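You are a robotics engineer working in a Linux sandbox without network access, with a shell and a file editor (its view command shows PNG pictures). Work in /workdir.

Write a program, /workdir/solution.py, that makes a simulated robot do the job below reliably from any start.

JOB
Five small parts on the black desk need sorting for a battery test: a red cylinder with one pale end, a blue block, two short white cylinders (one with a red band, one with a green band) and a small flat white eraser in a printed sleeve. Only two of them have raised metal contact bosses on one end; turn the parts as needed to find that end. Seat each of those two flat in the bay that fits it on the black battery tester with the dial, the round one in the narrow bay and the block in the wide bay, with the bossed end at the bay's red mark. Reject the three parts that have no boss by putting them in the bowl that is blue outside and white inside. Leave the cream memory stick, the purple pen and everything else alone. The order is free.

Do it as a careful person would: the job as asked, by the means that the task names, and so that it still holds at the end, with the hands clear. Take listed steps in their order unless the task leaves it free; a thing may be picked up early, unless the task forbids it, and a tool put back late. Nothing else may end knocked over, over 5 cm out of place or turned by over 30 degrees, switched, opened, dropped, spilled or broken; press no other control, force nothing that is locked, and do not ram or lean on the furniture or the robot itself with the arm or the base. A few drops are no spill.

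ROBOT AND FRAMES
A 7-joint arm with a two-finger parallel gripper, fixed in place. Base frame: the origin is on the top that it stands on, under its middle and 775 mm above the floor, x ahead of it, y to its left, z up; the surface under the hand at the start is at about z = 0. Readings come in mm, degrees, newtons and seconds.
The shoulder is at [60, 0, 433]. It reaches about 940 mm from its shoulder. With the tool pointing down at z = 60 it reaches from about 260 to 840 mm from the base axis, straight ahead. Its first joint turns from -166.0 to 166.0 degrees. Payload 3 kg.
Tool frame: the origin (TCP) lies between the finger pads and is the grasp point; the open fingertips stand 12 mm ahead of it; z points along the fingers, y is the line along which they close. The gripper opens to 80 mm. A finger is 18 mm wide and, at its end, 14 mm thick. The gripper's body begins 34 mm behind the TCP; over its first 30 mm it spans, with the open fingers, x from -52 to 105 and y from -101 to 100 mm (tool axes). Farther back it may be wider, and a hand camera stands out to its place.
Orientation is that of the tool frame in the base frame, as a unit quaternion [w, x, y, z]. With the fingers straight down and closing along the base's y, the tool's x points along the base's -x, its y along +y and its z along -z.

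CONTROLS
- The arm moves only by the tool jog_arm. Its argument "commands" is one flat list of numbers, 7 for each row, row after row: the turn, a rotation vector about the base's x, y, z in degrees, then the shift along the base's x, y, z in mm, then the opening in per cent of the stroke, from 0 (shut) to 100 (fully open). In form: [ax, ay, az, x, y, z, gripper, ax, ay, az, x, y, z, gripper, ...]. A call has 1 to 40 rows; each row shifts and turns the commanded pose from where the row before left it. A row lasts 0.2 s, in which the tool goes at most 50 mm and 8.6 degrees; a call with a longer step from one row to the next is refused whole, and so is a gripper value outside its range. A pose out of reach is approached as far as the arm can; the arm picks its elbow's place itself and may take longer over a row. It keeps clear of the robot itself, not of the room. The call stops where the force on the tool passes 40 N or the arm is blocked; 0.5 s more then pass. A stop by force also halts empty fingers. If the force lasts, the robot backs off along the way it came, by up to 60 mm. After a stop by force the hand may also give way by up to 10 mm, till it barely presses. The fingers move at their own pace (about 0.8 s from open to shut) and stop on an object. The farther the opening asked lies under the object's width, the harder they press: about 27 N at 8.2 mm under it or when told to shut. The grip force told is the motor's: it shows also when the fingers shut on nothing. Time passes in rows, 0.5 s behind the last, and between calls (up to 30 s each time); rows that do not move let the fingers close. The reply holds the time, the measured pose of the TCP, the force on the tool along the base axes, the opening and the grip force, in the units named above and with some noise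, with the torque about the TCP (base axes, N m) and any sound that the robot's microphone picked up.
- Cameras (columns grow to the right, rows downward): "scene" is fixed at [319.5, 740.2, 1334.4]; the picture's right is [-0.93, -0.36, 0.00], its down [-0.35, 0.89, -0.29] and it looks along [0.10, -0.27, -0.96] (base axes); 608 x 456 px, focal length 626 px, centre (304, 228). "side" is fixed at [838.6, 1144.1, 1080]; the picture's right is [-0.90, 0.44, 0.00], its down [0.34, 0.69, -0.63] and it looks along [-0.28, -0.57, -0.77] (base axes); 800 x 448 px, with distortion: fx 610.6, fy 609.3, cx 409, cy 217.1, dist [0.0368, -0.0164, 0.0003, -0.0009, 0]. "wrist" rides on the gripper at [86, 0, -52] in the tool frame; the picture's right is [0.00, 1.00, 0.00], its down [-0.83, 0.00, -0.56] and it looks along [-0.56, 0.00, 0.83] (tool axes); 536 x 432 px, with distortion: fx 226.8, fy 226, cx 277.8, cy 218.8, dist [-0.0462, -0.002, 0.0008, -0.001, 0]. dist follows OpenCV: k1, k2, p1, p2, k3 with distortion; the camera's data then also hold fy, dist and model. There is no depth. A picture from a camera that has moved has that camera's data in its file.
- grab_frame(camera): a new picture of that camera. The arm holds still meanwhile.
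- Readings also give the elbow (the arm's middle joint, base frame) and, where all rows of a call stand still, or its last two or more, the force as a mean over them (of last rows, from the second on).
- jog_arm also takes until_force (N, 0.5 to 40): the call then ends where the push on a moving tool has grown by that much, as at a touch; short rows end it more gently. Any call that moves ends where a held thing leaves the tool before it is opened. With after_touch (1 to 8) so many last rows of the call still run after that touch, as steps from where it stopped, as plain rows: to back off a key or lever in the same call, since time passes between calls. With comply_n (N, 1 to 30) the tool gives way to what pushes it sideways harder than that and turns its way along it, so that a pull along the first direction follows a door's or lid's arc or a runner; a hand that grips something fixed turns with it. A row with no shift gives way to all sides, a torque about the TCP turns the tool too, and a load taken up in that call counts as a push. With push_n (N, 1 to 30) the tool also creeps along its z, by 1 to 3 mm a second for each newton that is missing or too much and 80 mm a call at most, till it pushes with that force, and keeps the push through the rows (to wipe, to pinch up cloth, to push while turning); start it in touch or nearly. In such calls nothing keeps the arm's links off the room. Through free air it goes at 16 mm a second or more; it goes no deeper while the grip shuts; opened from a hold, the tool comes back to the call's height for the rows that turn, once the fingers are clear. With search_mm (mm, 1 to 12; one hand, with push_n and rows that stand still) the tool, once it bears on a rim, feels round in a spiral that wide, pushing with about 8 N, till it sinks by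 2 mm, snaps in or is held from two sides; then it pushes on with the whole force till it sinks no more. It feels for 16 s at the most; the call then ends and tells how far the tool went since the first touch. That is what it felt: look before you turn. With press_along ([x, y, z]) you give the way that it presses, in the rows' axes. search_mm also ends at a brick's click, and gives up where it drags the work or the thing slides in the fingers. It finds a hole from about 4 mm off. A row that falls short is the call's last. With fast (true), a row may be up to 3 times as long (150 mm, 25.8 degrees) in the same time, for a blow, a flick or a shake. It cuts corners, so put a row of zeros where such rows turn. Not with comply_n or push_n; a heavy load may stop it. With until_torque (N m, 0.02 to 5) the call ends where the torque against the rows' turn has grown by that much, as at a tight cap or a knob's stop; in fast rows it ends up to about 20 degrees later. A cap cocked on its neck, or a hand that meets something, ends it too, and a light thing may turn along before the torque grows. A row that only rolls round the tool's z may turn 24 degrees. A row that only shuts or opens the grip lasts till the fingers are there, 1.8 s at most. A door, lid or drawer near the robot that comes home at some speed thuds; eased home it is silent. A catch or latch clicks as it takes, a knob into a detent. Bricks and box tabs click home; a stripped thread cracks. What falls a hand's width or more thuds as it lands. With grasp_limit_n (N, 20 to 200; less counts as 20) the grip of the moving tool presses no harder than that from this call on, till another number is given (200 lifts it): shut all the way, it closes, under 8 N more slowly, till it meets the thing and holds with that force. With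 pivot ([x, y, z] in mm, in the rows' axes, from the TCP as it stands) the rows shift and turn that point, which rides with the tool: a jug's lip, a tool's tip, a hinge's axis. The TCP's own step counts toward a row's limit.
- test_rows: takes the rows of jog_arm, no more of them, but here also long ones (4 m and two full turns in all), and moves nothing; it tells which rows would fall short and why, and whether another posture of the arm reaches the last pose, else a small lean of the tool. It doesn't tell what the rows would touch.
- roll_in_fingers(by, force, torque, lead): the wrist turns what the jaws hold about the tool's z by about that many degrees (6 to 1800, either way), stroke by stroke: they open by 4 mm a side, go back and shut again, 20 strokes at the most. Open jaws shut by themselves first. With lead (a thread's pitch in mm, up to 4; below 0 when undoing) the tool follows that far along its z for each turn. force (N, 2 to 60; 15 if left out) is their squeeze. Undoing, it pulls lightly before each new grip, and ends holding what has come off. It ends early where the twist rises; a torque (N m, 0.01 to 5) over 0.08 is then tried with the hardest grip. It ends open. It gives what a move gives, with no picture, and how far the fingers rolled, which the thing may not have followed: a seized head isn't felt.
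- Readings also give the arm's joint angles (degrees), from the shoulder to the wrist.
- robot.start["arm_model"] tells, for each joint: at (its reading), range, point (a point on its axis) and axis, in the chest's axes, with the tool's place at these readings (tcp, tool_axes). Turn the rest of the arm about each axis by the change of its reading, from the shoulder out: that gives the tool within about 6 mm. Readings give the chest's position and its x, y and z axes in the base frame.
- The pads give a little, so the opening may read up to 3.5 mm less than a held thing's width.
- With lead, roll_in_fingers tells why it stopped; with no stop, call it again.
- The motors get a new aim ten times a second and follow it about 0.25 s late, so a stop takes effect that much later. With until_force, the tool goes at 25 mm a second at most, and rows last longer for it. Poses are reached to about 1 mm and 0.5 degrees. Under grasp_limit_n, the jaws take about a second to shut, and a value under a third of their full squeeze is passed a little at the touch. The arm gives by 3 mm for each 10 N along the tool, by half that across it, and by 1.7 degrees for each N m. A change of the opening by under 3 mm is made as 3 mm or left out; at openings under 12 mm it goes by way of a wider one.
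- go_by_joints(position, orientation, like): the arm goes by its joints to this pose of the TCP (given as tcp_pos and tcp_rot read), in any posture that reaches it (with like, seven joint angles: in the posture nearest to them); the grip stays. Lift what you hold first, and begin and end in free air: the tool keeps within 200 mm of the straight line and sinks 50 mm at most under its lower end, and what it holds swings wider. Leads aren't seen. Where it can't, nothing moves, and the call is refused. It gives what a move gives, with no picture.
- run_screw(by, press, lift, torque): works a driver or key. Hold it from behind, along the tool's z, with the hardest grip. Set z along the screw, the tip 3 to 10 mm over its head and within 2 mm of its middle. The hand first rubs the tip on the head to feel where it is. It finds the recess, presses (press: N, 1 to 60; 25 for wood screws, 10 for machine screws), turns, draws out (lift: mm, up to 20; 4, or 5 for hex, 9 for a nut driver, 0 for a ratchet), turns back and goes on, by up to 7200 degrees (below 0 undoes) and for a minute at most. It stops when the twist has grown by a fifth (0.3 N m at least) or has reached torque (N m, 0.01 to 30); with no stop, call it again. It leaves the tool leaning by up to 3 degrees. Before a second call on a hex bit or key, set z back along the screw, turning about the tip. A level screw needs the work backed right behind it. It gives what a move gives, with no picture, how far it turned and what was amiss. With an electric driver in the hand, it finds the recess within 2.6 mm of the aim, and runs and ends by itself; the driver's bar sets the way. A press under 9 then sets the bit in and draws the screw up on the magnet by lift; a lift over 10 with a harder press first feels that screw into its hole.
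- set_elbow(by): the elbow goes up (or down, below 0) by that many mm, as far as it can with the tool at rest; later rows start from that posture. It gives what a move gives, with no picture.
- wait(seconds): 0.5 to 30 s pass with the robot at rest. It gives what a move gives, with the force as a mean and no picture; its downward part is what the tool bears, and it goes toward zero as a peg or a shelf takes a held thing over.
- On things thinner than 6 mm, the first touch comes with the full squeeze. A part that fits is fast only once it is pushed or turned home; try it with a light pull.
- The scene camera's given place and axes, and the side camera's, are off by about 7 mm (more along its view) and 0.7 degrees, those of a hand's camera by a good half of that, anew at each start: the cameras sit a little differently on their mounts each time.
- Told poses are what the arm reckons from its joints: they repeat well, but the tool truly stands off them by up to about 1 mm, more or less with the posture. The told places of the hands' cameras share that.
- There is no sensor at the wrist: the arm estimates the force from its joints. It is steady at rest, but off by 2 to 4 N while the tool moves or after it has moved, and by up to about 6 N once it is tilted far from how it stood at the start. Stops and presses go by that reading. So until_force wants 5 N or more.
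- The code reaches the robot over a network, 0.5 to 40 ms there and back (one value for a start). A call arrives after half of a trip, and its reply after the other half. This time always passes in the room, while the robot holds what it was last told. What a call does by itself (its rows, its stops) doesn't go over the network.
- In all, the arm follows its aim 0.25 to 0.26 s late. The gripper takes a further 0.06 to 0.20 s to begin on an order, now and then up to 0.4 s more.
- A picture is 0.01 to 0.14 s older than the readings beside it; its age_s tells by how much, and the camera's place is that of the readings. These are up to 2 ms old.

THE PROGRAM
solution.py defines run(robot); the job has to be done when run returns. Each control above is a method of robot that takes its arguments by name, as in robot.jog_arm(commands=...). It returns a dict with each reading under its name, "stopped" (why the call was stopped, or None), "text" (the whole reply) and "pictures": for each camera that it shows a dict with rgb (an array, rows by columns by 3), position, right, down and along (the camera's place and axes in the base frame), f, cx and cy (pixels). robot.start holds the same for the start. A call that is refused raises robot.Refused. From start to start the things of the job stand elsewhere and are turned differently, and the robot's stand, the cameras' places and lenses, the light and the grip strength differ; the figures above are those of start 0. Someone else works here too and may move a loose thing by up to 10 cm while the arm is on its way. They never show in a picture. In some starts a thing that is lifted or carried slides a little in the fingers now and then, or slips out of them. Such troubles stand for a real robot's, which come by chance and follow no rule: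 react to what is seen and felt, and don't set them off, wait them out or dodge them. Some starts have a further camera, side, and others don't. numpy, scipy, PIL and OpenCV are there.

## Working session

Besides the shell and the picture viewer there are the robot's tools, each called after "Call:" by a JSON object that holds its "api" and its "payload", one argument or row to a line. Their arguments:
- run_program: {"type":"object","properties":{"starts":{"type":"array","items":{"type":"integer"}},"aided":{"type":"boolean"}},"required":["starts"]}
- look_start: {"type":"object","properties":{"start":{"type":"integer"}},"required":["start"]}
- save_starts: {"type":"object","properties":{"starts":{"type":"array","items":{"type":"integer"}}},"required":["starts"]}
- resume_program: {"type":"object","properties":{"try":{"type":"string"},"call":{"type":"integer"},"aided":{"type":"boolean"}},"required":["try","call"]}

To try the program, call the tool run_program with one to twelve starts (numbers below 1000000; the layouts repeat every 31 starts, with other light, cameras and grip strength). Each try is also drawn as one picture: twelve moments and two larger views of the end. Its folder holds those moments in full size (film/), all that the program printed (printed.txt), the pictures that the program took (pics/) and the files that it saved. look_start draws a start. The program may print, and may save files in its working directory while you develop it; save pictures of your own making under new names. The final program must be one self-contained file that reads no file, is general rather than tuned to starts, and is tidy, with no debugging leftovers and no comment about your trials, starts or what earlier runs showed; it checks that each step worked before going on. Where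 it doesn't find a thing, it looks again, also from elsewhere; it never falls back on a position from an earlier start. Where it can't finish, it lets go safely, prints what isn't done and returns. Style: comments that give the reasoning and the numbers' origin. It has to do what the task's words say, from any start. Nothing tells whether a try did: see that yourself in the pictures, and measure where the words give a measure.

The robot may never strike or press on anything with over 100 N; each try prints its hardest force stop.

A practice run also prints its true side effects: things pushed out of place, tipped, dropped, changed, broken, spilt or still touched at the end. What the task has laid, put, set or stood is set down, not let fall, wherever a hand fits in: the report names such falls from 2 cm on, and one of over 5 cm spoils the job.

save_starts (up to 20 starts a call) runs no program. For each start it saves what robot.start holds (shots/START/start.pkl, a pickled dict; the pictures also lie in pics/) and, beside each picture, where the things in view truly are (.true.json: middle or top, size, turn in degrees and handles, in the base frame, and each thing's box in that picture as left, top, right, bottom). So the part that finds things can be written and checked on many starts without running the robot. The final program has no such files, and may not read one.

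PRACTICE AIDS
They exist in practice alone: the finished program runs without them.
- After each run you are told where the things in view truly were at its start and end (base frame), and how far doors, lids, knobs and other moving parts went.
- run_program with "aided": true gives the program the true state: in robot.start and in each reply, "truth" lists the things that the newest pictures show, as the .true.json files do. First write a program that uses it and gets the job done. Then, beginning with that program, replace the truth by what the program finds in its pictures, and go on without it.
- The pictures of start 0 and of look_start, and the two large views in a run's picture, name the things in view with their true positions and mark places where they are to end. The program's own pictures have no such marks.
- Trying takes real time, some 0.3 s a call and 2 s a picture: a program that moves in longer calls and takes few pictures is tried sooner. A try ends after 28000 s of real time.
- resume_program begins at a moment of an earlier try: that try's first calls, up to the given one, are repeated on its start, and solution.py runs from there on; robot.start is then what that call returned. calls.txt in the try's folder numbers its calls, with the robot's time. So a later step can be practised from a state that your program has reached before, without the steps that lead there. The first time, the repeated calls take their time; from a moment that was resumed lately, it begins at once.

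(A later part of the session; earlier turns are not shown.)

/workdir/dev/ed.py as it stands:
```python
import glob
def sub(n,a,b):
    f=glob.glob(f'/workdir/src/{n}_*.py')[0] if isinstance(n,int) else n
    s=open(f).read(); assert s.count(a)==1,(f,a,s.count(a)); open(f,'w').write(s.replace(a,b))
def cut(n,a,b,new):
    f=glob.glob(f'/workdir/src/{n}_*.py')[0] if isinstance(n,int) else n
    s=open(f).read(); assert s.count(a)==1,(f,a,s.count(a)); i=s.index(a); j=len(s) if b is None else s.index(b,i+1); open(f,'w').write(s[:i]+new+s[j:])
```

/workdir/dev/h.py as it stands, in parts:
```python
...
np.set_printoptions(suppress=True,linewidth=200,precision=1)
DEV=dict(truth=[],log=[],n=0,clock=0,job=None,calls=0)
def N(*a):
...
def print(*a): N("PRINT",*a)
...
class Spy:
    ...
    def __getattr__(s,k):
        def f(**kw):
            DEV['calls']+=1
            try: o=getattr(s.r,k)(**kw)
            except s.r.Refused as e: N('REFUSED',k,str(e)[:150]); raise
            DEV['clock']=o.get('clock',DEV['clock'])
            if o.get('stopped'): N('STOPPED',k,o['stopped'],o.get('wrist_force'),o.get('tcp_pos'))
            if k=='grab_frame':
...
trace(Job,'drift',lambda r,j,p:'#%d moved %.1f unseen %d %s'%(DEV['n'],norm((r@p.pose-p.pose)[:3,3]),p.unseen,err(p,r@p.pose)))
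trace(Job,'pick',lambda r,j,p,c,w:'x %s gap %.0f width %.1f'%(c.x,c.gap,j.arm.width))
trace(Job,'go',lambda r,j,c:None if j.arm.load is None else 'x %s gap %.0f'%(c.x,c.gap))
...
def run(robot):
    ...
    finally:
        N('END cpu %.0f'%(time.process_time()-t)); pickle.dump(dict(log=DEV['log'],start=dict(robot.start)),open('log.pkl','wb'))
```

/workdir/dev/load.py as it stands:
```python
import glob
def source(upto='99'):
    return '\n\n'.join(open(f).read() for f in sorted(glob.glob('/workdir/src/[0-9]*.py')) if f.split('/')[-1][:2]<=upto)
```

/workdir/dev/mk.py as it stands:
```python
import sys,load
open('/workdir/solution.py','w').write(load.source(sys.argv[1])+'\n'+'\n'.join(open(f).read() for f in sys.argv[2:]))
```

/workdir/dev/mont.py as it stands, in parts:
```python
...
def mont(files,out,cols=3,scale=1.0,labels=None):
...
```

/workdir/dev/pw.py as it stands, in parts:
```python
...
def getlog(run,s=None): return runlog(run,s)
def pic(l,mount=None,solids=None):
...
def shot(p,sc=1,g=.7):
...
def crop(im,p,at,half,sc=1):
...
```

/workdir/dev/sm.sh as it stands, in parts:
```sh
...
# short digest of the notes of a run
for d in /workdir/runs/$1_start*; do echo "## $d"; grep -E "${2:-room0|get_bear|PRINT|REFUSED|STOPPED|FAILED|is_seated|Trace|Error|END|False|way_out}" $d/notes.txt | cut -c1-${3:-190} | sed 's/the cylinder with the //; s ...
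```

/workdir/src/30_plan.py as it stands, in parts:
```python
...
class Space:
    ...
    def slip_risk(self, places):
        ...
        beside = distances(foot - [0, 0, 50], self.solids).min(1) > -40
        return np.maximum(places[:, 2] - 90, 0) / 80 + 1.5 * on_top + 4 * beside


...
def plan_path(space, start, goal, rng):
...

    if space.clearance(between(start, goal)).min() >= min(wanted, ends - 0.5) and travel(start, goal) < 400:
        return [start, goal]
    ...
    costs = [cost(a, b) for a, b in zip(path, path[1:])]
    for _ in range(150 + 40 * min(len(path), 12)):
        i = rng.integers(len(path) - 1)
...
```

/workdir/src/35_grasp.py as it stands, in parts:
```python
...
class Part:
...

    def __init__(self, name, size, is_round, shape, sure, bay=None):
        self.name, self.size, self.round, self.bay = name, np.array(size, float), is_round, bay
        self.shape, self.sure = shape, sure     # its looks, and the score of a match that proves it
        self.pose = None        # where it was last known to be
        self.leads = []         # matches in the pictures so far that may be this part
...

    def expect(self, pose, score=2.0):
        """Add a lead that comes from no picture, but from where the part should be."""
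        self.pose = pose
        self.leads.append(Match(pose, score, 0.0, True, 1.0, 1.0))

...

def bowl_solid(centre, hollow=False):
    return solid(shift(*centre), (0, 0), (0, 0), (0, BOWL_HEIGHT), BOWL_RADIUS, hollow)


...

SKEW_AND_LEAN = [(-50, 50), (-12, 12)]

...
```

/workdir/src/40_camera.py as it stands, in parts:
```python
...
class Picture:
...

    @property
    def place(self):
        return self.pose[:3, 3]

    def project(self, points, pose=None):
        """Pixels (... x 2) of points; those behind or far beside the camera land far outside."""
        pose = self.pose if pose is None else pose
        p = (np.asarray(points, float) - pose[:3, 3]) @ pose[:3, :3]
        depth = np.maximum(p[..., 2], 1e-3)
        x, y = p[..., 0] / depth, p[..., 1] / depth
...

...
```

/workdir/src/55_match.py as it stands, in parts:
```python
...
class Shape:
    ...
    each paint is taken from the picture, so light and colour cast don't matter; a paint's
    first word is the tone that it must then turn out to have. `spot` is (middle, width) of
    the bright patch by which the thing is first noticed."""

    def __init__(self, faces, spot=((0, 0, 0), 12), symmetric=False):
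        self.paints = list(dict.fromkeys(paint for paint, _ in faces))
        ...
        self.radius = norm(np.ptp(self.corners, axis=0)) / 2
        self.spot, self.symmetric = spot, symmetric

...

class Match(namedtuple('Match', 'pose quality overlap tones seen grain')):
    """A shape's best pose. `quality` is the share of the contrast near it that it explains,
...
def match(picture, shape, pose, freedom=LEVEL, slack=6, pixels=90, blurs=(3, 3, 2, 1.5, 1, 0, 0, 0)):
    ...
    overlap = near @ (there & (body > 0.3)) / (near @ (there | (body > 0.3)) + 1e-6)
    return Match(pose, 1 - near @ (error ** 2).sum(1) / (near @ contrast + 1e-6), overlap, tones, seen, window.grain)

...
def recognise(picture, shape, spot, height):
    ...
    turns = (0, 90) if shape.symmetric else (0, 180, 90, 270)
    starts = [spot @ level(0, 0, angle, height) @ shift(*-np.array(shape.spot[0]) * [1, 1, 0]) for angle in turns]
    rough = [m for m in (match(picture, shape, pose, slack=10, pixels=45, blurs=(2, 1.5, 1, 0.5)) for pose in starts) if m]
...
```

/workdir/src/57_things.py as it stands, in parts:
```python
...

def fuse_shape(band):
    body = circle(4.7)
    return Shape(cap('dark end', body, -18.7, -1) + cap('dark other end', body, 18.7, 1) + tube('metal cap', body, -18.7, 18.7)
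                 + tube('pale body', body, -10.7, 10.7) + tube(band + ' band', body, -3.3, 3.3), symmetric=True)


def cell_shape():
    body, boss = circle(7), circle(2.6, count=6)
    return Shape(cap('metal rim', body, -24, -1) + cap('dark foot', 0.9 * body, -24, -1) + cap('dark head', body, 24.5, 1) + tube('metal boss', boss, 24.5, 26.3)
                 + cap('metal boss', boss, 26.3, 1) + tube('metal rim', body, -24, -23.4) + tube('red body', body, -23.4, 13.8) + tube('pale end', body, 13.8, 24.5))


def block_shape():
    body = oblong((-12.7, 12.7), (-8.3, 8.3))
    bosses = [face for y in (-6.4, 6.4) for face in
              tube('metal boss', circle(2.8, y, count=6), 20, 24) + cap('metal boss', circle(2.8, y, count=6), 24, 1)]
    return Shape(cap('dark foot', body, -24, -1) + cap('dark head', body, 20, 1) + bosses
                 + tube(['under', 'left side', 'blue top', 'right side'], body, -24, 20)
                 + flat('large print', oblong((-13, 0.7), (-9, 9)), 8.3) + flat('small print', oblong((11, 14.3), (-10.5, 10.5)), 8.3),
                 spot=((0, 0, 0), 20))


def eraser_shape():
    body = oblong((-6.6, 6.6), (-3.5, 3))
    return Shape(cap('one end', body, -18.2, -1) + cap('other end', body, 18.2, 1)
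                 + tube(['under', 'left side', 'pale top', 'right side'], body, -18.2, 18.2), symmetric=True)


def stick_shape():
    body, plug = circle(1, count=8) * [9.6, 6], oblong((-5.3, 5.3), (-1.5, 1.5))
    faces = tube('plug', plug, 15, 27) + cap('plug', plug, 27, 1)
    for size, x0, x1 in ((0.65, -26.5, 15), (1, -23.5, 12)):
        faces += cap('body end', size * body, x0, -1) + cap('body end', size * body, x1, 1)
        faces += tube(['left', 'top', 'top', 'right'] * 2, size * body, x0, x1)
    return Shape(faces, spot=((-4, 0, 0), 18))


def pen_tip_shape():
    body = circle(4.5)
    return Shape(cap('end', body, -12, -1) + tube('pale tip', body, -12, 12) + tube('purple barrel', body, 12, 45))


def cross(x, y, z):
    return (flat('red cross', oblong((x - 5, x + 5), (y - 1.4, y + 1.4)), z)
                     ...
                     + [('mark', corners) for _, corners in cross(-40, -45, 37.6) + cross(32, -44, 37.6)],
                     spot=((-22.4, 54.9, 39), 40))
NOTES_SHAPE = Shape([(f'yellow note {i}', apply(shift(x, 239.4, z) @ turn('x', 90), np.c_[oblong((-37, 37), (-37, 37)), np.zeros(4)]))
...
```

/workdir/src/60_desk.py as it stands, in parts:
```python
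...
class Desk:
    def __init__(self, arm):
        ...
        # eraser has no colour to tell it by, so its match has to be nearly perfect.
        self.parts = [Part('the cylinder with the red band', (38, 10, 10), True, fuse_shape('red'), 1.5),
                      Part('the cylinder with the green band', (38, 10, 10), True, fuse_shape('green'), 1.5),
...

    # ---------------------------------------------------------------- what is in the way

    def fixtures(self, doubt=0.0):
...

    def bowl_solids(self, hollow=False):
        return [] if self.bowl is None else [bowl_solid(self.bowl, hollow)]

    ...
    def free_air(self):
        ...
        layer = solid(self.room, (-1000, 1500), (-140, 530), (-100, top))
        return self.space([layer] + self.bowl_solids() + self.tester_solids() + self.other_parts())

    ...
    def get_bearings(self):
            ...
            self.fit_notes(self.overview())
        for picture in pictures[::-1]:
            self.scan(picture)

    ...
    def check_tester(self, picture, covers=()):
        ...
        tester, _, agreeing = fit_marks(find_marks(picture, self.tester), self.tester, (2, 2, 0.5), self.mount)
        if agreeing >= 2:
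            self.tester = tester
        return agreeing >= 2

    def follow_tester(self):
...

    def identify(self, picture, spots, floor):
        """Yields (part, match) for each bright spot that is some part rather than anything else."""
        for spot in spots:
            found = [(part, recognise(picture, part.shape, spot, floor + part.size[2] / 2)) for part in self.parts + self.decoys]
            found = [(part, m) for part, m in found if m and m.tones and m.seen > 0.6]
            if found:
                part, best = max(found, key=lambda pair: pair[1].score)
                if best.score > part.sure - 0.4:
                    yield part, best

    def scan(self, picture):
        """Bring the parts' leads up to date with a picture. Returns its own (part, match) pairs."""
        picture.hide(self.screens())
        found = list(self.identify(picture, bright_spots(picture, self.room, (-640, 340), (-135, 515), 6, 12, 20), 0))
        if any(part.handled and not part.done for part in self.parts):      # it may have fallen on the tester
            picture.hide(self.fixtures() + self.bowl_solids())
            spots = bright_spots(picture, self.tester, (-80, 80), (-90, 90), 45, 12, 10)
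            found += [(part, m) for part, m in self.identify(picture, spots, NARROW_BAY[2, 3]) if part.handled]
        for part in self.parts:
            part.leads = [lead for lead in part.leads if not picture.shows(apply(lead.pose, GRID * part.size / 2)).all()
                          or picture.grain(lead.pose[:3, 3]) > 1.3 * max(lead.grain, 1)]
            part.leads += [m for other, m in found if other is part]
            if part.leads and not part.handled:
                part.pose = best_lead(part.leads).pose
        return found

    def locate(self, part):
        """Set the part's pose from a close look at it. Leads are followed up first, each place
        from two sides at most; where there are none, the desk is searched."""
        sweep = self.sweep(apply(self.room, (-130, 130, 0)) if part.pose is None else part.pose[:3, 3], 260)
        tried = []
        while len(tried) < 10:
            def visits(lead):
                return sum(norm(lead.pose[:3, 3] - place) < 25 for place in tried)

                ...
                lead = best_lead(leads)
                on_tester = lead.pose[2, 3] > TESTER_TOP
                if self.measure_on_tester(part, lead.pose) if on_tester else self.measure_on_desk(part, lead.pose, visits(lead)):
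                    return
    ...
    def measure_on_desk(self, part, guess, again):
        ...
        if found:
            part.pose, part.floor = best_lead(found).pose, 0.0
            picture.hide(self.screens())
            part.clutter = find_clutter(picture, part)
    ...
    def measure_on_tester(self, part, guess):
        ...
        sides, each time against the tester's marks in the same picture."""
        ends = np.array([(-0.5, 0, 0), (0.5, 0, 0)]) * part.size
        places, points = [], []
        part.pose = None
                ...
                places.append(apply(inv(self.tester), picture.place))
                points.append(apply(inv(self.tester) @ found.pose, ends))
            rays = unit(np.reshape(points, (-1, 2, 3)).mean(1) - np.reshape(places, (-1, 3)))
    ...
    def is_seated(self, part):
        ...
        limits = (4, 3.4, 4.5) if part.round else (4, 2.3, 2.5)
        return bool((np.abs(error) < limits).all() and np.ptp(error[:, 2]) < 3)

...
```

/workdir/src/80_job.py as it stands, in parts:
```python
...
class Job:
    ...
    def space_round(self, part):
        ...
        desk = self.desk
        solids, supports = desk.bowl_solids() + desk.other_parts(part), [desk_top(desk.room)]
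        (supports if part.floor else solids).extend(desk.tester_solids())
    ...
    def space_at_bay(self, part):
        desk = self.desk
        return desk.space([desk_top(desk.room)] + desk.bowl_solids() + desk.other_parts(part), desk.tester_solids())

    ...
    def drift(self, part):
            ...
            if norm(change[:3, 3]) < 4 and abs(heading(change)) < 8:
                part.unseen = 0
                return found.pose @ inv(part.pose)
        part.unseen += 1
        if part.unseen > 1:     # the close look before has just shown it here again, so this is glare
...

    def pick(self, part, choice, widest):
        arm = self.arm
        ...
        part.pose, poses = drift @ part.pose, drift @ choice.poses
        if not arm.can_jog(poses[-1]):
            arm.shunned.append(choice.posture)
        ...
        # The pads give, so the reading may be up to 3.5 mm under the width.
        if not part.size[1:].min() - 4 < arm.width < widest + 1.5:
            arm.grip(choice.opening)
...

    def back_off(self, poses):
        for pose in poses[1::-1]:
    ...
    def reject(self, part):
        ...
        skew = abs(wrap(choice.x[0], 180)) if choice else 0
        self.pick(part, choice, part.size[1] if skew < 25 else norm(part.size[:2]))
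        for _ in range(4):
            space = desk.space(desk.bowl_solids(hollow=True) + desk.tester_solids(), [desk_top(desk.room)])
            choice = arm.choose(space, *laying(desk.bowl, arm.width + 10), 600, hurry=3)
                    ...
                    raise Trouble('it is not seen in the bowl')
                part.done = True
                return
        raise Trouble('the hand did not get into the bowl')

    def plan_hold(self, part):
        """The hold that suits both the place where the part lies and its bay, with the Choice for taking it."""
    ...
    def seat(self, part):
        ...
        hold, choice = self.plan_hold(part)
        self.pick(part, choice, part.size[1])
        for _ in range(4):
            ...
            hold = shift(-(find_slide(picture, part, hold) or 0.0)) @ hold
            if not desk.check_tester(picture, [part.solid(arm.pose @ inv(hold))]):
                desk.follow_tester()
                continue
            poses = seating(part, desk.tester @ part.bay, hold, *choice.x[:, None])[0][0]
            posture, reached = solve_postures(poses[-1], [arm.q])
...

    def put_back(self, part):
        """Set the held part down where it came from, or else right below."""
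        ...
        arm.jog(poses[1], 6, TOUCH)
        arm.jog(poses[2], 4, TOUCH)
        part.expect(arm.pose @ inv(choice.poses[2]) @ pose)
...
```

View /tmp/a.png

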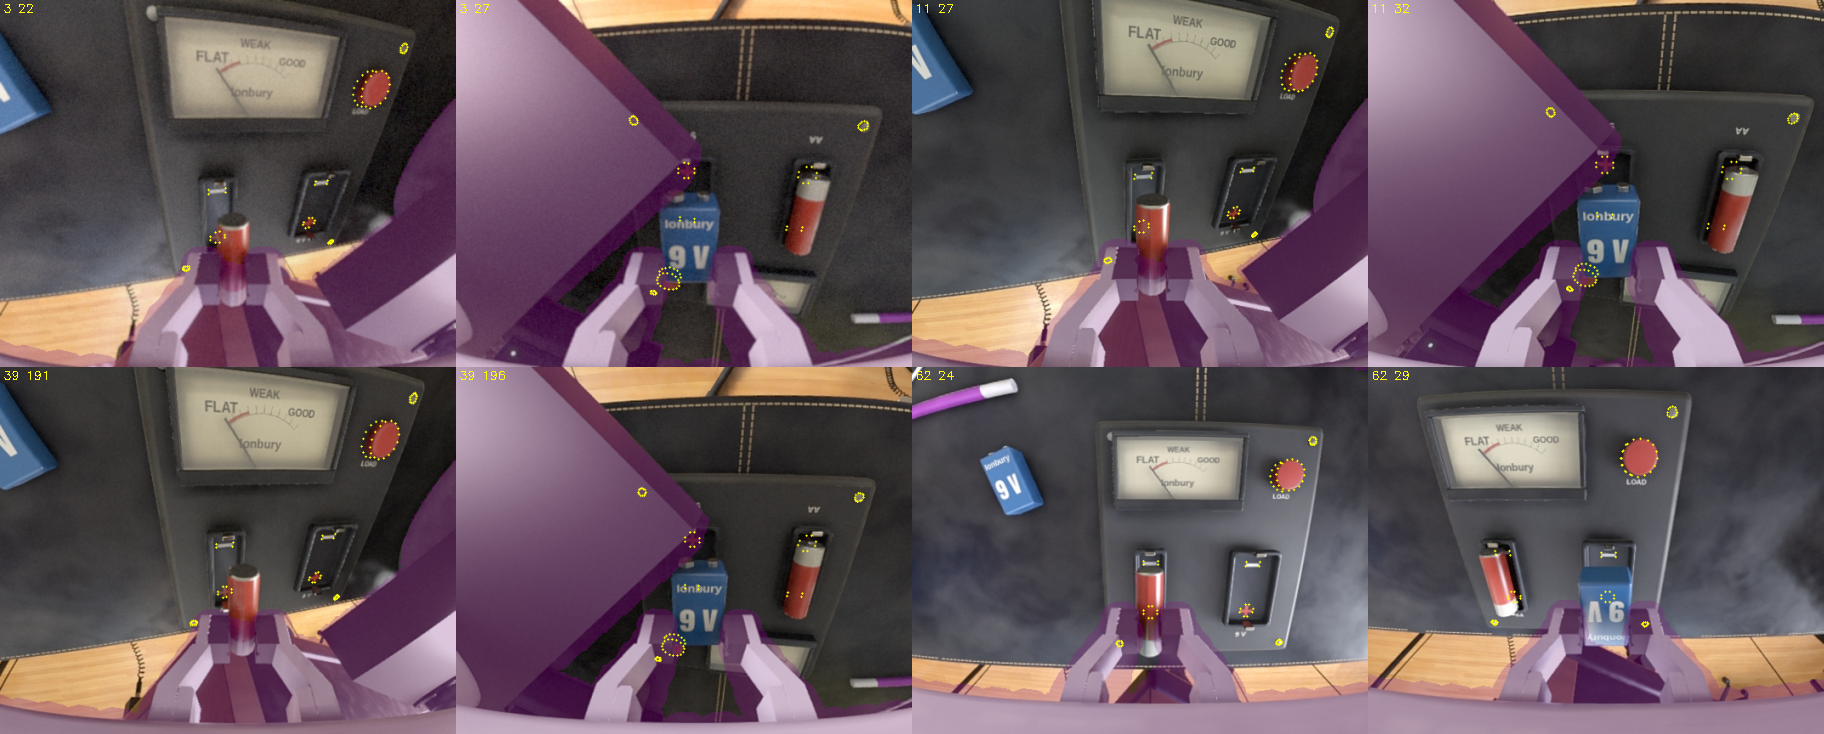

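```bash
cd /workdir/dev && cat > t1.py <<'EOF'
from pw import *
G=getlog('019',11); last=None
for l in G['log']:
    b=[t for t in l['truth'] if t['name']=='cereal bowl']
    if b and (b[0]['centre'],b[0]['yaw'])!=last: last=(b[0]['centre'],b[0]['yaw']); print(l['n'],l['call'],last,l['stack'][-3:],l['part'])
for l in G['log']:
    if l['n'] in (52,): print(l['q'],l['tool'],Space(STAND,25).clearance(l['q']))
EOF
python3 t1.py; sed -n '174,180p' ../runs/019_start11/calls.txt; sed -n '/===== the cylinder with the red/,/===== the eraser/p' ../runs/019_start11/notes.txt | cut -c1-160
```

```text
1 4 ([417.0, 446.0, 34.0], -135.0) ['overview', 'view', 'picture'] None
10 29 ([423.0, 447.0, 34.0], -125.0) ['attempt', 'reject', 'picture'] the cylinder with the red band
[ 56.5  10.4  10.5 165.9 122.6 -12.3  76.2] [[  0.67   0.73   0.12 226.4 ]
 [  0.74  -0.67  -0.1  132.9 ]
 [  0.     0.15  -0.99 160.6 ]
 [  0.     0.     0.     1.  ]] [40.]
174 302.1 s go_by_joints
175 302.1 s grab_frame
176 314.7 s go_by_joints
177 316.5 s go_by_joints
178 318.6 s go_by_joints
179 320.5 s go_by_joints
180 322.4 s go_by_joints
[15|20s] ===== the cylinder with the red band
[17|36s] scan #8 block:1.84@-148,53,8 eraser:1.89@45,138,3 cylinder:1.80@-191,-47,7 red:1.82@-220,21,5 pen:1.90@-154,122,5 green:1.74@-123,-97,5
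[17|36s] measure_on_desk True err [-0.6  0.5  0. ] -0deg tilt 90 clutter 8
[21|46s] drift #9 moved 0.9 unseen 0 err [-0.1 -0.3  0. ] 1deg tilt 90
[26|53s] pick x [-89.3  -7.1  -0.5  -1.    6.8] gap 26 width 37.2
[28|57s] go x [-112.8   -0.5   -0.    -0.4    0.6    9.7] gap 24
[30|58s] go x [-114.1   -0.4   -0.    -3.8   -1.     9.5] gap 23
[37|66s] new_in_bowl #12 1238
[37|66s] ===== the cylinder with the green band
[39|68s] scan #13 block:1.51@-151,61,8 cylinder:1.82@-192,-47,7 green:1.86@-123,-97,5
[39|68s] measure_on_desk True err [0.2 0.4 0. ] 0deg tilt 90 clutter 110
[42|75s] drift #14 moved 0.5 unseen 0 err [0.6 0.7 0. ] 0deg tilt 90
[47|81s] pick x [-5.4  6.4 -0.8 -0.2  7. ] gap 25 width 7.8
[50|86s] go x [-142.1   -0.7    0.     2.5    0.4    6.2] gap 16
[57|94s] new_in_bowl #16 1518
[57|94s] ===== the eraser
```

```bash
cd /workdir/dev && cat > t1.py <<'EOF'
from pw import *
G=getlog('019',11); ims=[]
for l in G['log'][:11]:
    b=[t for t in l['truth'] if t['name']=='cereal bowl']
    c=sphere_centres(link_frames(l['q']),l['width'])[0]; d=distances(c,[bowl_solid([417,446,0])])[:,0]-SPHERES[:,4]
    print(l['n'],l['call'],b and (b[0]['centre'],b[0]['yaw']),l['bowl'],d.min().round(1),SPHERES[d.argmin()],l['tool'][:3,3])
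l=G['log'][8]; T=l['tool']@shift(z=32); q,_=solve_postures(T,[l['q']]); c=sphere_centres(link_frames(q),52)[0]; d=distances(c,[bowl_solid([417,446,0])])[:,0]-SPHERES[:,4]; print(d.min(),SPHERES[d.argmin()],q,T)
mont([shot(pic(l)) for l in G['log'][7:10]],'/tmp/a.png',3,1)
EOF
python3 t1.py
```

```text
1 4 ([417.0, 446.0, 34.0], -135.0) None 324.4 [7. 4. 9. 7. 5.] [288.1 216.7 364. ]
2 5 ([417.0, 446.0, 34.0], -135.0) None 324.4 [7. 4. 9. 7. 5.] [288.1 216.7 364. ]
3 6 ([417.0, 446.0, 34.0], -135.0) None 324.4 [7. 4. 9. 7. 5.] [288.1 216.7 364. ]
4 9 ([417.0, 446.0, 34.0], -135.0) [412.92 451.79   0.  ] 136.3 [  7.   8.  90. -44.  11.] [323.7 194.9 133.4]
5 11 ([417.0, 446.0, 34.0], -135.0) [412.92 451.79   0.  ] 124.5 [  7. -40.  -5. -60.  17.] [302.4 228.2 122.7]
6 13 ([417.0, 446.0, 34.0], -135.0) [412.92 451.79   0.  ] 111.7 [  7.  -8. -90. -44.  11.] [267.2 251.5 124. ]
7 15 ([417.0, 446.0, 34.0], -135.0) [412.92 451.79   0.  ] 174.6 [  7.  91.  -6. -65.  19.] [188.2 231.  129.8]
8 17 ([417.0, 446.0, 34.0], -135.0) [412.92 451.79   0.  ] 82.6 [  7.   8. -90. -44.  11.] [319.8 289.8 123.6]
9 21 ([417.0, 446.0, 34.0], -135.0) [412.92 451.79   0.  ] 33.1 [  7. -40.   5. -60.  17.] [379.1 320.6  46.2]
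10 29 ([423.0, 447.0, 34.0], -125.0) [412.92 451.79   0.  ] 27.0 [7. 4. 9. 7. 5.] [412.1 452.2 107. ]
11 31 ([423.0, 447.0, 34.0], -125.0) [421.37 447.09   0.  ] 26.7 [7. 4. 9. 7. 5.] [417.7 446.  106.7]
8.306968688964844 [  7. -40.   5. -60.  17.] [[ 43.78  45.28   0.47 137.99  -2.85 -10.52   1.65]] [[ -0.7   -0.71   0.08 381.66]
 [ -0.7    0.7    0.1  323.75]
 [ -0.13   0.01  -0.99  14.46]
 [  0.     0.     0.     1.  ]]
```

View /tmp/a.png

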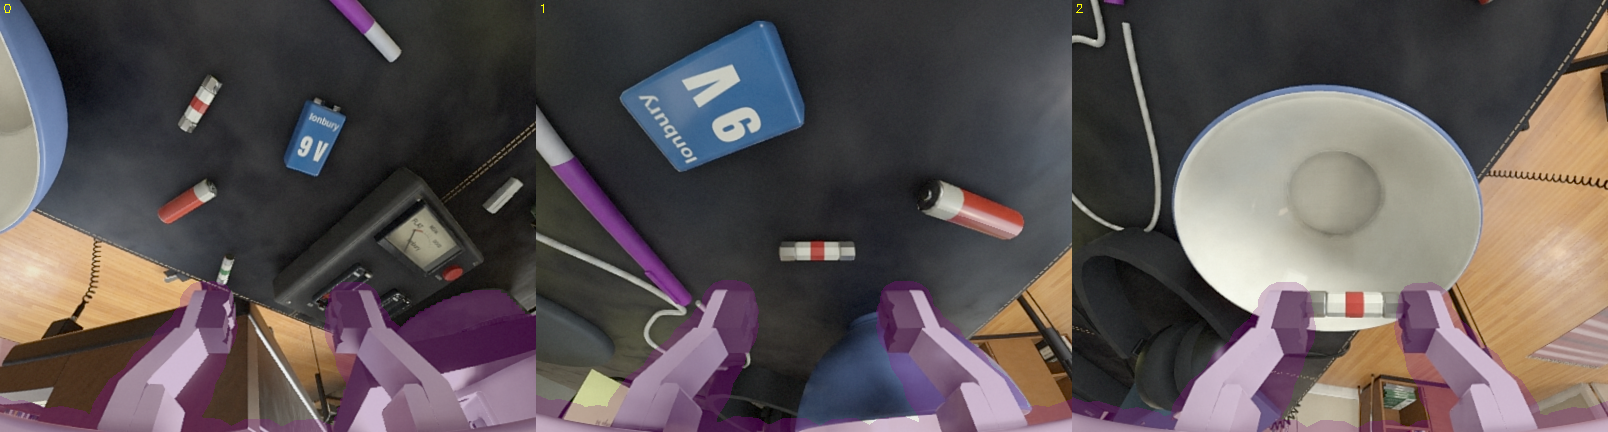

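```bash
cd /workdir/dev && cat > t1.py <<'EOF'
from pw import *
G=getlog('019',39); ims=[]
for l in G['log'][15:23]:
    e=[t for t in l['truth'] if t['name']=='eraser']
    if e and l['cam']=='wrist':
        print(l['n'],e[0]); p=pic(l); ims.append(cv2.resize(crop(shot(p),p,np.array(e[0]['centre']),60),None,fx=3,fy=3,interpolation=cv2.INTER_CUBIC))
mont(ims,'/tmp/a.png',5,1)
EOF
python3 t1.py | cut -c1-200
```

```text
16 {'name': 'eraser', 'centre': [589.0, 12.0, 4.0], 'size': [37.0, 13.0, 7.0], 'yaw': 1.0, 'tilt': 0, 'foot_top_z': [0.0, 7.0]}
17 {'name': 'eraser', 'centre': [589.0, 12.0, 4.0], 'size': [37.0, 13.0, 7.0], 'yaw': 1.0, 'tilt': 0, 'foot_top_z': [0.0, 7.0]}
20 {'name': 'eraser', 'centre': [534.0, 410.0, 7.0], 'size': [37.0, 13.0, 7.0], 'yaw': -176.0, 'tilt': 90, 'foot_top_z': [0.0, 13.0]}
21 {'name': 'eraser', 'centre': [534.0, 410.0, 7.0], 'size': [37.0, 13.0, 7.0], 'yaw': -176.0, 'tilt': 90, 'foot_top_z': [0.0, 13.0]}
22 {'name': 'eraser', 'centre': [534.0, 410.0, 7.0], 'size': [37.0, 13.0, 7.0], 'yaw': -176.0, 'tilt': 90, 'foot_top_z': [0.0, 13.0]}
23 {'name': 'eraser', 'centre': [534.0, 410.0, 7.0], 'size': [37.0, 13.0, 7.0], 'yaw': -176.0, 'tilt': 90, 'foot_top_z': [0.0, 13.0]}
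```

View /tmp/a.png

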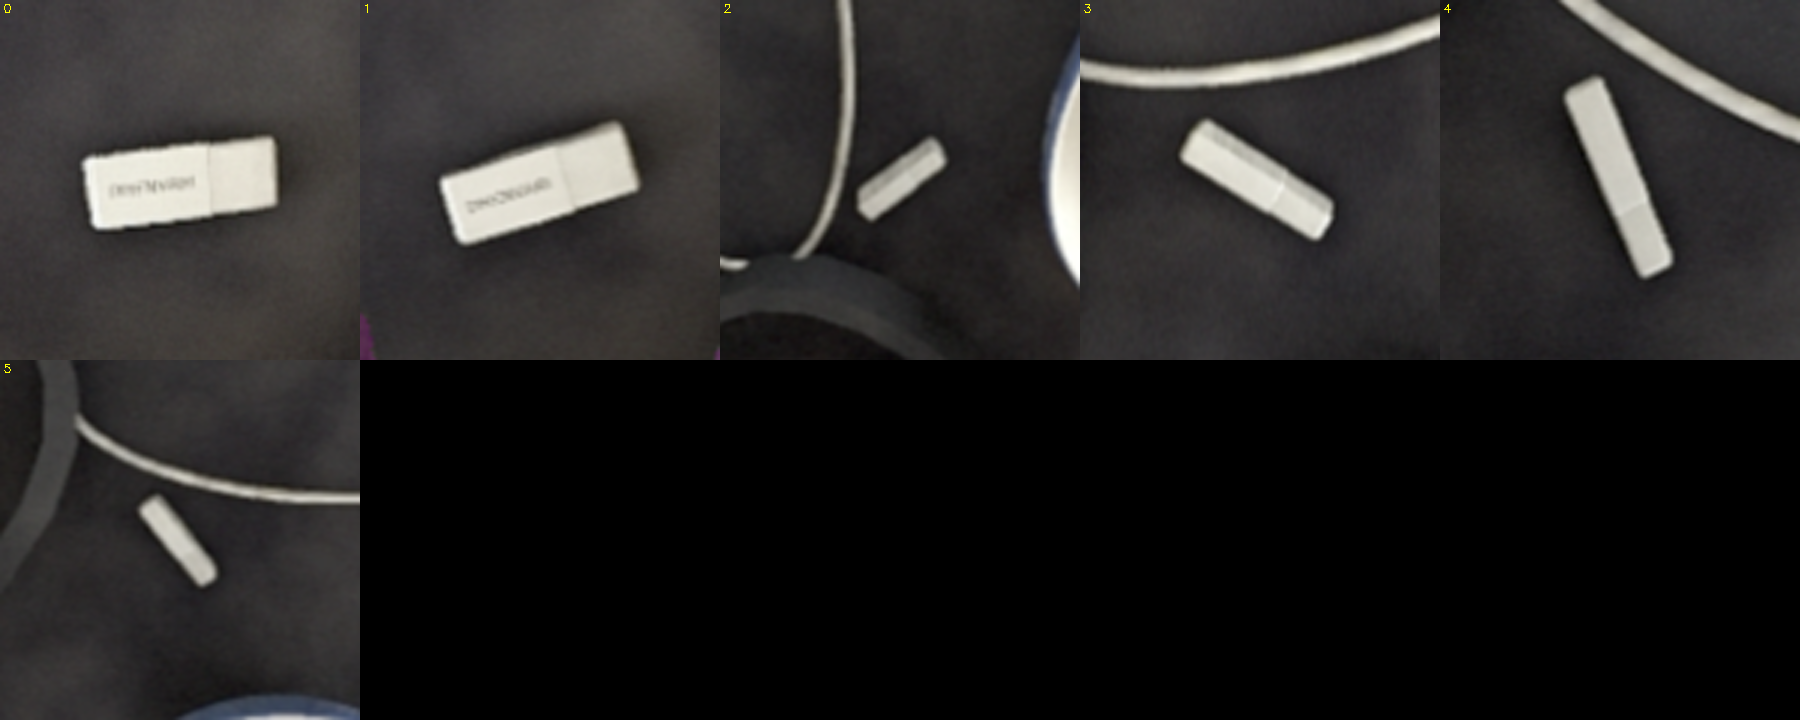

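```bash
cd /workdir/dev && python3 - <<'EOF'
from ed import *
# shapes carry their size
sub(55,'''    first word is the tone that it must then turn out to have. `spot` is (middle, width) of
    the bright patch by which the thing is first noticed."""

    def __init__(self, faces, spot=((0, 0, 0), 12), symmetric=False):''','''    first word is the tone that it must then turn out to have. `size` is a part's length, width
    and height as it lies; `spot` is the middle of the bright patch by which it is first noticed."""

    def __init__(self, faces, size=(0, 0, 0), spot=(0, 0), symmetric=False):''')
sub(55,"self.spot, self.symmetric = spot, symmetric","self.size, self.spot, self.symmetric = np.array(size, float), np.array(spot, float), symmetric")
sub(55,"shift(*-np.array(shape.spot[0]) * [1, 1, 0])","shift(*-shape.spot)")
sub(55,"'pose quality overlap tones seen grain'","'shape pose quality overlap tones seen grain'")
sub(55,"return Match(pose, 1 -","return Match(shape, pose, 1 -")
cut(57,"def fuse_shape","def cross(",'''def fuse_shape(band):
    body = circle(4.7)
    return Shape(cap('dark end', body, -18.7, -1) + cap('dark other end', body, 18.7, 1)
                 + tube('metal cap', body, -18.7, 18.7) + tube('pale body', body, -10.7, 10.7)
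                 + tube(band + ' band', body, -3.3, 3.3), (38, 10, 10), symmetric=True)


def cell_shape():
    """The red cylinder is a cell, with one boss on its pale end."""
    body, boss = circle(7), circle(2.6, count=6)
    return Shape(cap('metal rim', body, -24, -1) + cap('dark foot', 0.9 * body, -24, -1) + cap('dark head', body, 24.5, 1)
                 + tube('metal boss', boss, 24.5, 26.3) + cap('metal boss', boss, 26.3, 1)
                 + tube('metal rim', body, -24, -23.4) + tube('red body', body, -23.4, 13.8)
                 + tube('pale end', body, 13.8, 24.5), (49, 14, 14))


def block_shape(on_edge=False):
    """The blue block is a battery with two bosses on one end."""
    y, z = (8.3, 12.7) if on_edge else (12.7, 8.3)
    body, faces = oblong((-y, y), (-z, z)), []
    for offset in (-6.4, 6.4):
        boss = circle(2.8, *((0, offset) if on_edge else (offset, 0)), count=6)
        faces += tube('metal boss', boss, 20, 24) + cap('metal boss', boss, 24, 1)
    faces = (cap('dark foot', body, -24, -1) + cap('dark head', body, 20, 1) + faces
             + tube(['under', 'left side', 'blue top', 'right side'], body, -24, 20))
    if on_edge:
        return Shape(faces, (48, 17, 26))
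    return Shape(faces + flat('large print', oblong((-13, 0.7), (-9, 9)), z)
                 + flat('small print', oblong((11, 14.3), (-10.5, 10.5)), z), (48, 26, 17))


def eraser_shape(on_edge=False):
    body = oblong((-3.3, 3.3), (-6.5, 6.5)) if on_edge else oblong((-6.6, 6.6), (-3.5, 3))
    return Shape(cap('one end', body, -18.2, -1) + cap('other end', body, 18.2, 1)
                 + tube(['under', 'left side', 'pale top', 'right side'], body, -18.2, 18.2),
                 (37, 7, 13) if on_edge else (37, 13, 7), symmetric=True)


def stick_shape():
    body, plug = circle(1, count=8) * [9.6, 6], oblong((-5.3, 5.3), (-1.5, 1.5))
    faces = tube('plug', plug, 15, 27) + cap('plug', plug, 27, 1)
    for size, x0, x1 in ((0.65, -26.5, 15), (1, -23.5, 12)):
        faces += cap('body end', size * body, x0, -1) + cap('body end', size * body, x1, 1)
        faces += tube(['left', 'top', 'top', 'right'] * 2, size * body, x0, x1)
    return Shape(faces, (53, 18, 14), spot=(-4, 0))


def pen_tip_shape():
    body = circle(4.5)
    return Shape(cap('end', body, -12, -1) + tube('pale tip', body, -12, 12) + tube('purple barrel', body, 12, 45), (57, 10, 10))


''')
sub(57,"spot=((-22.4, 54.9, 39), 40)","spot=(-22.4, 54.9)")
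cut(35,"    def __init__(self, name, size","        self.pose = None",'''    def __init__(self, name, shapes, is_round, sure, bay=None):
        self.name, self.round, self.bay = name, is_round, bay
        self.shapes = shapes    # how it looks lying flat, and on its edge if it can land so
        self.shape = shapes[0]
        self.sure = sure        # the score of a close match that proves it
''')
sub(35,"    def expect(self",'''    @property
    def size(self):
        return self.shape.size

    @property
    def ends(self):
        return np.array([(-0.5, 0, 0), (0.5, 0, 0)]) * self.size

    def expect(self''')
sub(35,"Match(pose, score,","Match(self.shape, pose, score,")
sub(35,'''def bowl_solid(centre, hollow=False):
    return solid(shift(*centre), (0, 0), (0, 0), (0, BOWL_HEIGHT), BOWL_RADIUS, hollow)''','''def bowl_solid(centre, margin=0.0, hollow=False):
    return solid(shift(*centre), (0, 0), (0, 0), (0, BOWL_HEIGHT + margin), BOWL_RADIUS + margin, hollow)''')
sub(35,"SKEW_AND_LEAN =",'''def toppling(part):
    """(family, bounds) for laying the block flat from its edge. It is taken by its ends and
    turned 60 degrees about a lower edge, well past the 33 from which it tips by itself. The
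    poses are three for taking it and three for letting go."""
    length, width, height = part.size

    def family(x):
        side, pitch = np.sign(x[:, 0]), x[:, 1]
        grasp = part.pose @ shift(z=4) @ hand_down(90 * side, pitch)
        edge = part.pose @ shift(0, -side * width / 2, -height / 2)
        turned = edge @ turn('x', 60 * side) @ inv(edge) @ grasp
        opening = np.full(len(x), length + 12)
        turned = shift(z=np.maximum(part.floor + TIP_GAP - tip_height(turned, opening), 0)) @ turned
        poses = np.concatenate([approach(part, grasp), approach(part, turned)], 1)
        return poses, opening, clutter_merit(part, grasp, opening) + clutter_merit(part, turned, opening)

    return family, [(-1, 1), (-25, -5)]


SKEW_AND_LEAN =''')
cut(60,"        self.parts = [Part(","\n    # ---------------------------------------------------------------- what is in",'''        self.parts = [Part('the cylinder with the red band', [fuse_shape('red')], True, 1.5),
                      Part('the cylinder with the green band', [fuse_shape('green')], True, 1.5),
                      Part('the eraser', [eraser_shape(), eraser_shape(on_edge=True)], False, 1.75),
                      Part('the red cylinder', [cell_shape()], True, 1.5, NARROW_BAY),
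                      Part('the blue block', [block_shape(), block_shape(on_edge=True)], False, 1.5, WIDE_BAY)]
        # These two look a little like the eraser; they take part in every match so as not to pass for it.
        self.decoys = [stick_shape(), pen_tip_shape()]
''')
sub(60,'''    def bowl_solids(self, hollow=False):
        return [] if self.bowl is None else [bowl_solid(self.bowl, hollow)]''','''    def bowl_solids(self, margin=0.0):
        return [] if self.bowl is None else [bowl_solid(self.bowl, margin)]''')
sub(60,"self.space([layer] + self.bowl_solids() +","self.space([layer] + self.bowl_solids(12) +")
sub(80,"solids, supports = desk.bowl_solids() +","solids, supports = desk.bowl_solids(6) +")
sub(80,"[desk_top(desk.room)] + desk.bowl_solids() +","[desk_top(desk.room)] + desk.bowl_solids(6) +")
sub(80,"desk.bowl_solids(hollow=True) + desk.tester_solids()","[bowl_solid(desk.bowl, hollow=True)] + desk.tester_solids()")
cut(60,"    def identify","    def locate",'''    def identify(self, picture, spots, floor):
        """Yields (part, match) for each bright spot that is some part rather than anything else."""
        looks = [(part, shape) for part in self.parts for shape in part.shapes[:2 if part.handled else 1]]
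        looks += [(None, shape) for shape in self.decoys]
        for spot in spots:
            found = [(part, recognise(picture, shape, spot, floor + shape.size[2] / 2)) for part, shape in looks]
            found = [(part, m) for part, m in found if m and m.tones and m.seen > 0.6]
            part, best = max(found, key=lambda pair: pair[1].score, default=(None, None))
            if part and best.score > part.sure - 0.3:
                yield part, best

    def scan(self, picture):
        """Bring the bowl and the parts' leads up to date with a picture. Returns its (part, match) pairs."""
        picture.hide(self.fixtures())
        bowl = find_bowl(picture, self.room, 0.7)
        if bowl is not None and (picture.grain(bowl) < 2 or norm(bowl - self.bowl) > 25):
            self.bowl = bowl
        picture.hide(self.screens())
        found = list(self.identify(picture, bright_spots(picture, self.room, (-640, 340), (-135, 515), 6, 12, 20), 0))
        fallen = [part for part in self.parts if part.handled and not part.done and part.pose is not None
                  and norm((part.pose - self.tester)[:2, 3]) < 180]
        if fallen:      # it may lie on the tester
            picture.hide(self.fixtures() + self.bowl_solids())
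            spots = bright_spots(picture, self.tester, (-80, 80), (-90, 90), 45, 12, 10)
            found += [(part, m) for part, m in self.identify(picture, spots, NARROW_BAY[2, 3]) if part in fallen]
        for part in self.parts:
            part.leads = [lead for lead in part.leads if not picture.shows(apply(lead.pose, GRID * part.size / 2)).all()
                          or picture.grain(lead.pose[:3, 3]) > 1.3 * max(lead.grain, 1)]
            part.leads += [m for other, m in found if other is part]
            if part.leads and not part.handled:
                part.pose = best_lead(part.leads).pose
        return found

''')
sub(60,'''                on_tester = lead.pose[2, 3] > TESTER_TOP
''','''                part.shape, on_tester = lead.shape, lead.pose[2, 3] > TESTER_TOP
''')
sub(60,"            part.pose, part.floor = best_lead(found).pose, 0.0\n","            part.shape, part.pose = best_lead(found)[:2]\n            part.floor = 0.0\n")
sub(60,"        ends = np.array([(-0.5, 0, 0), (0.5, 0, 0)]) * part.size\n        places","        places")
sub(60,"found.pose, ends))","found.pose, part.ends))")
sub(60,'''        ends = np.array([(-0.5, 0, 0), (0.5, 0, 0)]) * part.size
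        error = apply(inv(self.tester @ part.bay) @ part.pose, ends) - ends - (0, 0, part.size[2] / 2)''','''        error = apply(inv(self.tester @ part.bay) @ part.pose, part.ends) - part.ends - (0, 0, part.size[2] / 2)''')
sub(60,"return bool((np.abs(error) < limits).all() and np.ptp(error[:, 2]) < 3)","return part.shape is part.shapes[0] and (np.abs(error) < limits).all() and np.ptp(error[:, 2]) < 3")
sub(60,'''        if agreeing >= 2:
            self.tester = tester
        return agreeing >= 2
''','''        # Beside the robot's stand a single mark may be all that shows; it then has to be spot on.
        still = agreeing >= 2 or (agreeing == 1 and norm((tester - self.tester)[:2, 3]) < 1.5)
        if still:
            self.tester = tester
        return still
''')
sub(80,'''                part.unseen = 0
                return found.pose @ inv(part.pose)''','''                part.unseen = 0
                # The close look from above tells its place along its length better than this slanting one.
                return part.pose @ level(0, change[1, 3], heading(change)) @ inv(part.pose)''')
s=open('/workdir/src/80_job.py').read()
a=s.index('    def pick('); b=s.index('    def back_off')
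t=s[a:b].replace('poses[-1]','poses[2]').replace("def pick(self, part, choice, widest):","def pick(self, part, choice, narrowest, widest):").replace("part.size[1:].min() - 4","narrowest - 4")
open('/workdir/src/80_job.py','w').write(s[:a]+t+s[b:])
sub(80,"self.pick(part, choice, part.size[1] if","self.pick(part, choice, part.size[1], part.size[1] if")
sub(80,"self.pick(part, choice, part.size[1])","self.pick(part, choice, part.size[1], part.size[1])")
sub(80,"    def put_back(",'''    def lay_flat(self, part):
        choice = self.arm.choose(self.space_round(part), *toppling(part), 300)
        self.pick(part, choice, part.size[0], part.size[0])
        choice, pose = self.origin
        self.arm.jog(choice.poses[3], 6, TOUCH)
        self.arm.jog(choice.poses[5], 3, TOUCH)
        self.let_go(choice.opening, choice.poses[3:])
        part.shape = part.shapes[0]
        part.expect(pose)

    def put_back(''')
sub(80,'''                part.done = True
            else:
                self.seat(part)''','''                part.done = True
            elif part.shape is not part.shapes[0]:
                self.lay_flat(part)
            else:
                self.seat(part)''')
sub(80,'''        for _ in range(4):
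            space = self.space_at_bay(part)''','''        measured = False
        for _ in range(5):
            space = self.space_at_bay(part)''')
sub(80,'''            if not desk.check_tester(picture, [part.solid(arm.pose @ inv(hold))]):
                desk.follow_tester()
                continue
''','''            if not desk.check_tester(picture, [part.solid(arm.pose @ inv(hold))]) and not measured:
                desk.follow_tester()
                measured = True
                continue
''')
sub(60,'''        for picture in pictures[::-1]:
''','''        for picture in pictures[::-1]:      # the hand's picture, which tells most, comes last
''')
sub(30,"np.maximum(places[:, 2] - 90, 0) / 80 + 1.5 * on_top + 4 * beside","np.maximum(places[:, 2] - 60, 0) / 30 + 2 * on_top + 6 * beside")
sub(30,"    for _ in range(150 + 40 * min(len(path), 12)):","    for _ in range((150 + 40 * min(len(path), 12)) * (1 if space.load is None else 3)):")
sub(30,"and travel(start, goal) < 400:","and travel(start, goal) < 300:")
h='/workdir/dev/h.py'
sub(h,"            DEV['calls']+=1\n","            DEV['calls']+=1; j=DEV['job']; q0=j.arm.q; t0=DEV['clock']\n")
sub(h,"N('REFUSED',k,str(e)[:150]); raise","N('REFUSED',k,str(e)[:30],q0,np.array(kw.get('like',0)),j.arm.width,Space(STAND,j.arm.width).clearance(between(q0,np.array(kw.get('like',q0)))).min()); DEV['calls']-=1; DEV['moves'].append(dict(k='refused',q0=q0,q=np.array(kw.get('like',q0)),w=j.arm.width,load=j.arm.load)); raise")
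sub(h,"            if o.get('stopped'): N('STOPPED',k,o['stopped'],","""            if 'joint angles' in o: DEV['moves'].append(dict(k=k,call=DEV['calls'],q0=q0,q=np.array(o['joint angles']),dt=DEV['clock']-t0,w=o['width'],load=j.arm.load,truth=o.get('truth'),like=kw.get('like')))
            for t in o.get('truth',[]):
                if t['name'] in ('cereal bowl','battery tester','pen','memory stick','pocket camera','headphones'):
                    old=DEV['at'].setdefault(t['name'],t)
                    if norm(np.subtract(old['centre'],t['centre']))>1.8 or abs(old['yaw']-t['yaw'])>1.5: N('SHIFTED',t['name'],old['centre'],t['centre'],old['yaw'],t['yaw']); DEV['at'][t['name']]=t
            if o.get('stopped'): N('STOPPED',k,o['stopped'][:40],""")
sub(h,"calls=0)","calls=0,moves=[],at={})")
sub(h,"start=dict(robot.start))","moves=DEV['moves'],start=dict(robot.start))")
sub(h,"lambda r,j,p,c,w:","lambda r,j,p,c,*w:")
EOF
sed -i 's/PRINT|REFUSED/PRINT|SHIFTED|REFUSED/' sm.sh; python3 mk.py 99 h.py; python3 - <<'EOF'
from pw import *
p=Part('b',[block_shape(),block_shape(True)],False,1.5); p.shape=p.shapes[1]; p.pose=level(400,0,0,13)
f,b=toppling(p); P,o,m=f(np.array([[1,-12.],[-1,-12]]))
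for k in (0,1): print(P[k,2,:3,2:].T,P[k,5,:3,2:].T, Space([],0,supports=[solid(BASE,(0,900),(-500,500),(-100,0))]).hand_clearance(P[k],60))
EOF
```

```text
[[  0.    -0.21  -0.98]
 [400.     0.    17.  ]] [[  0.     0.74  -0.67]
 [400.   -18.97  16.02]] [40.   40.   40.   40.   40.   18.88]
[[ -0.     0.21  -0.98]
 [400.     0.    17.  ]] [[ -0.    -0.74  -0.67]
 [400.    18.97  16.02]] [40.   40.   40.   40.   40.   18.88]
```

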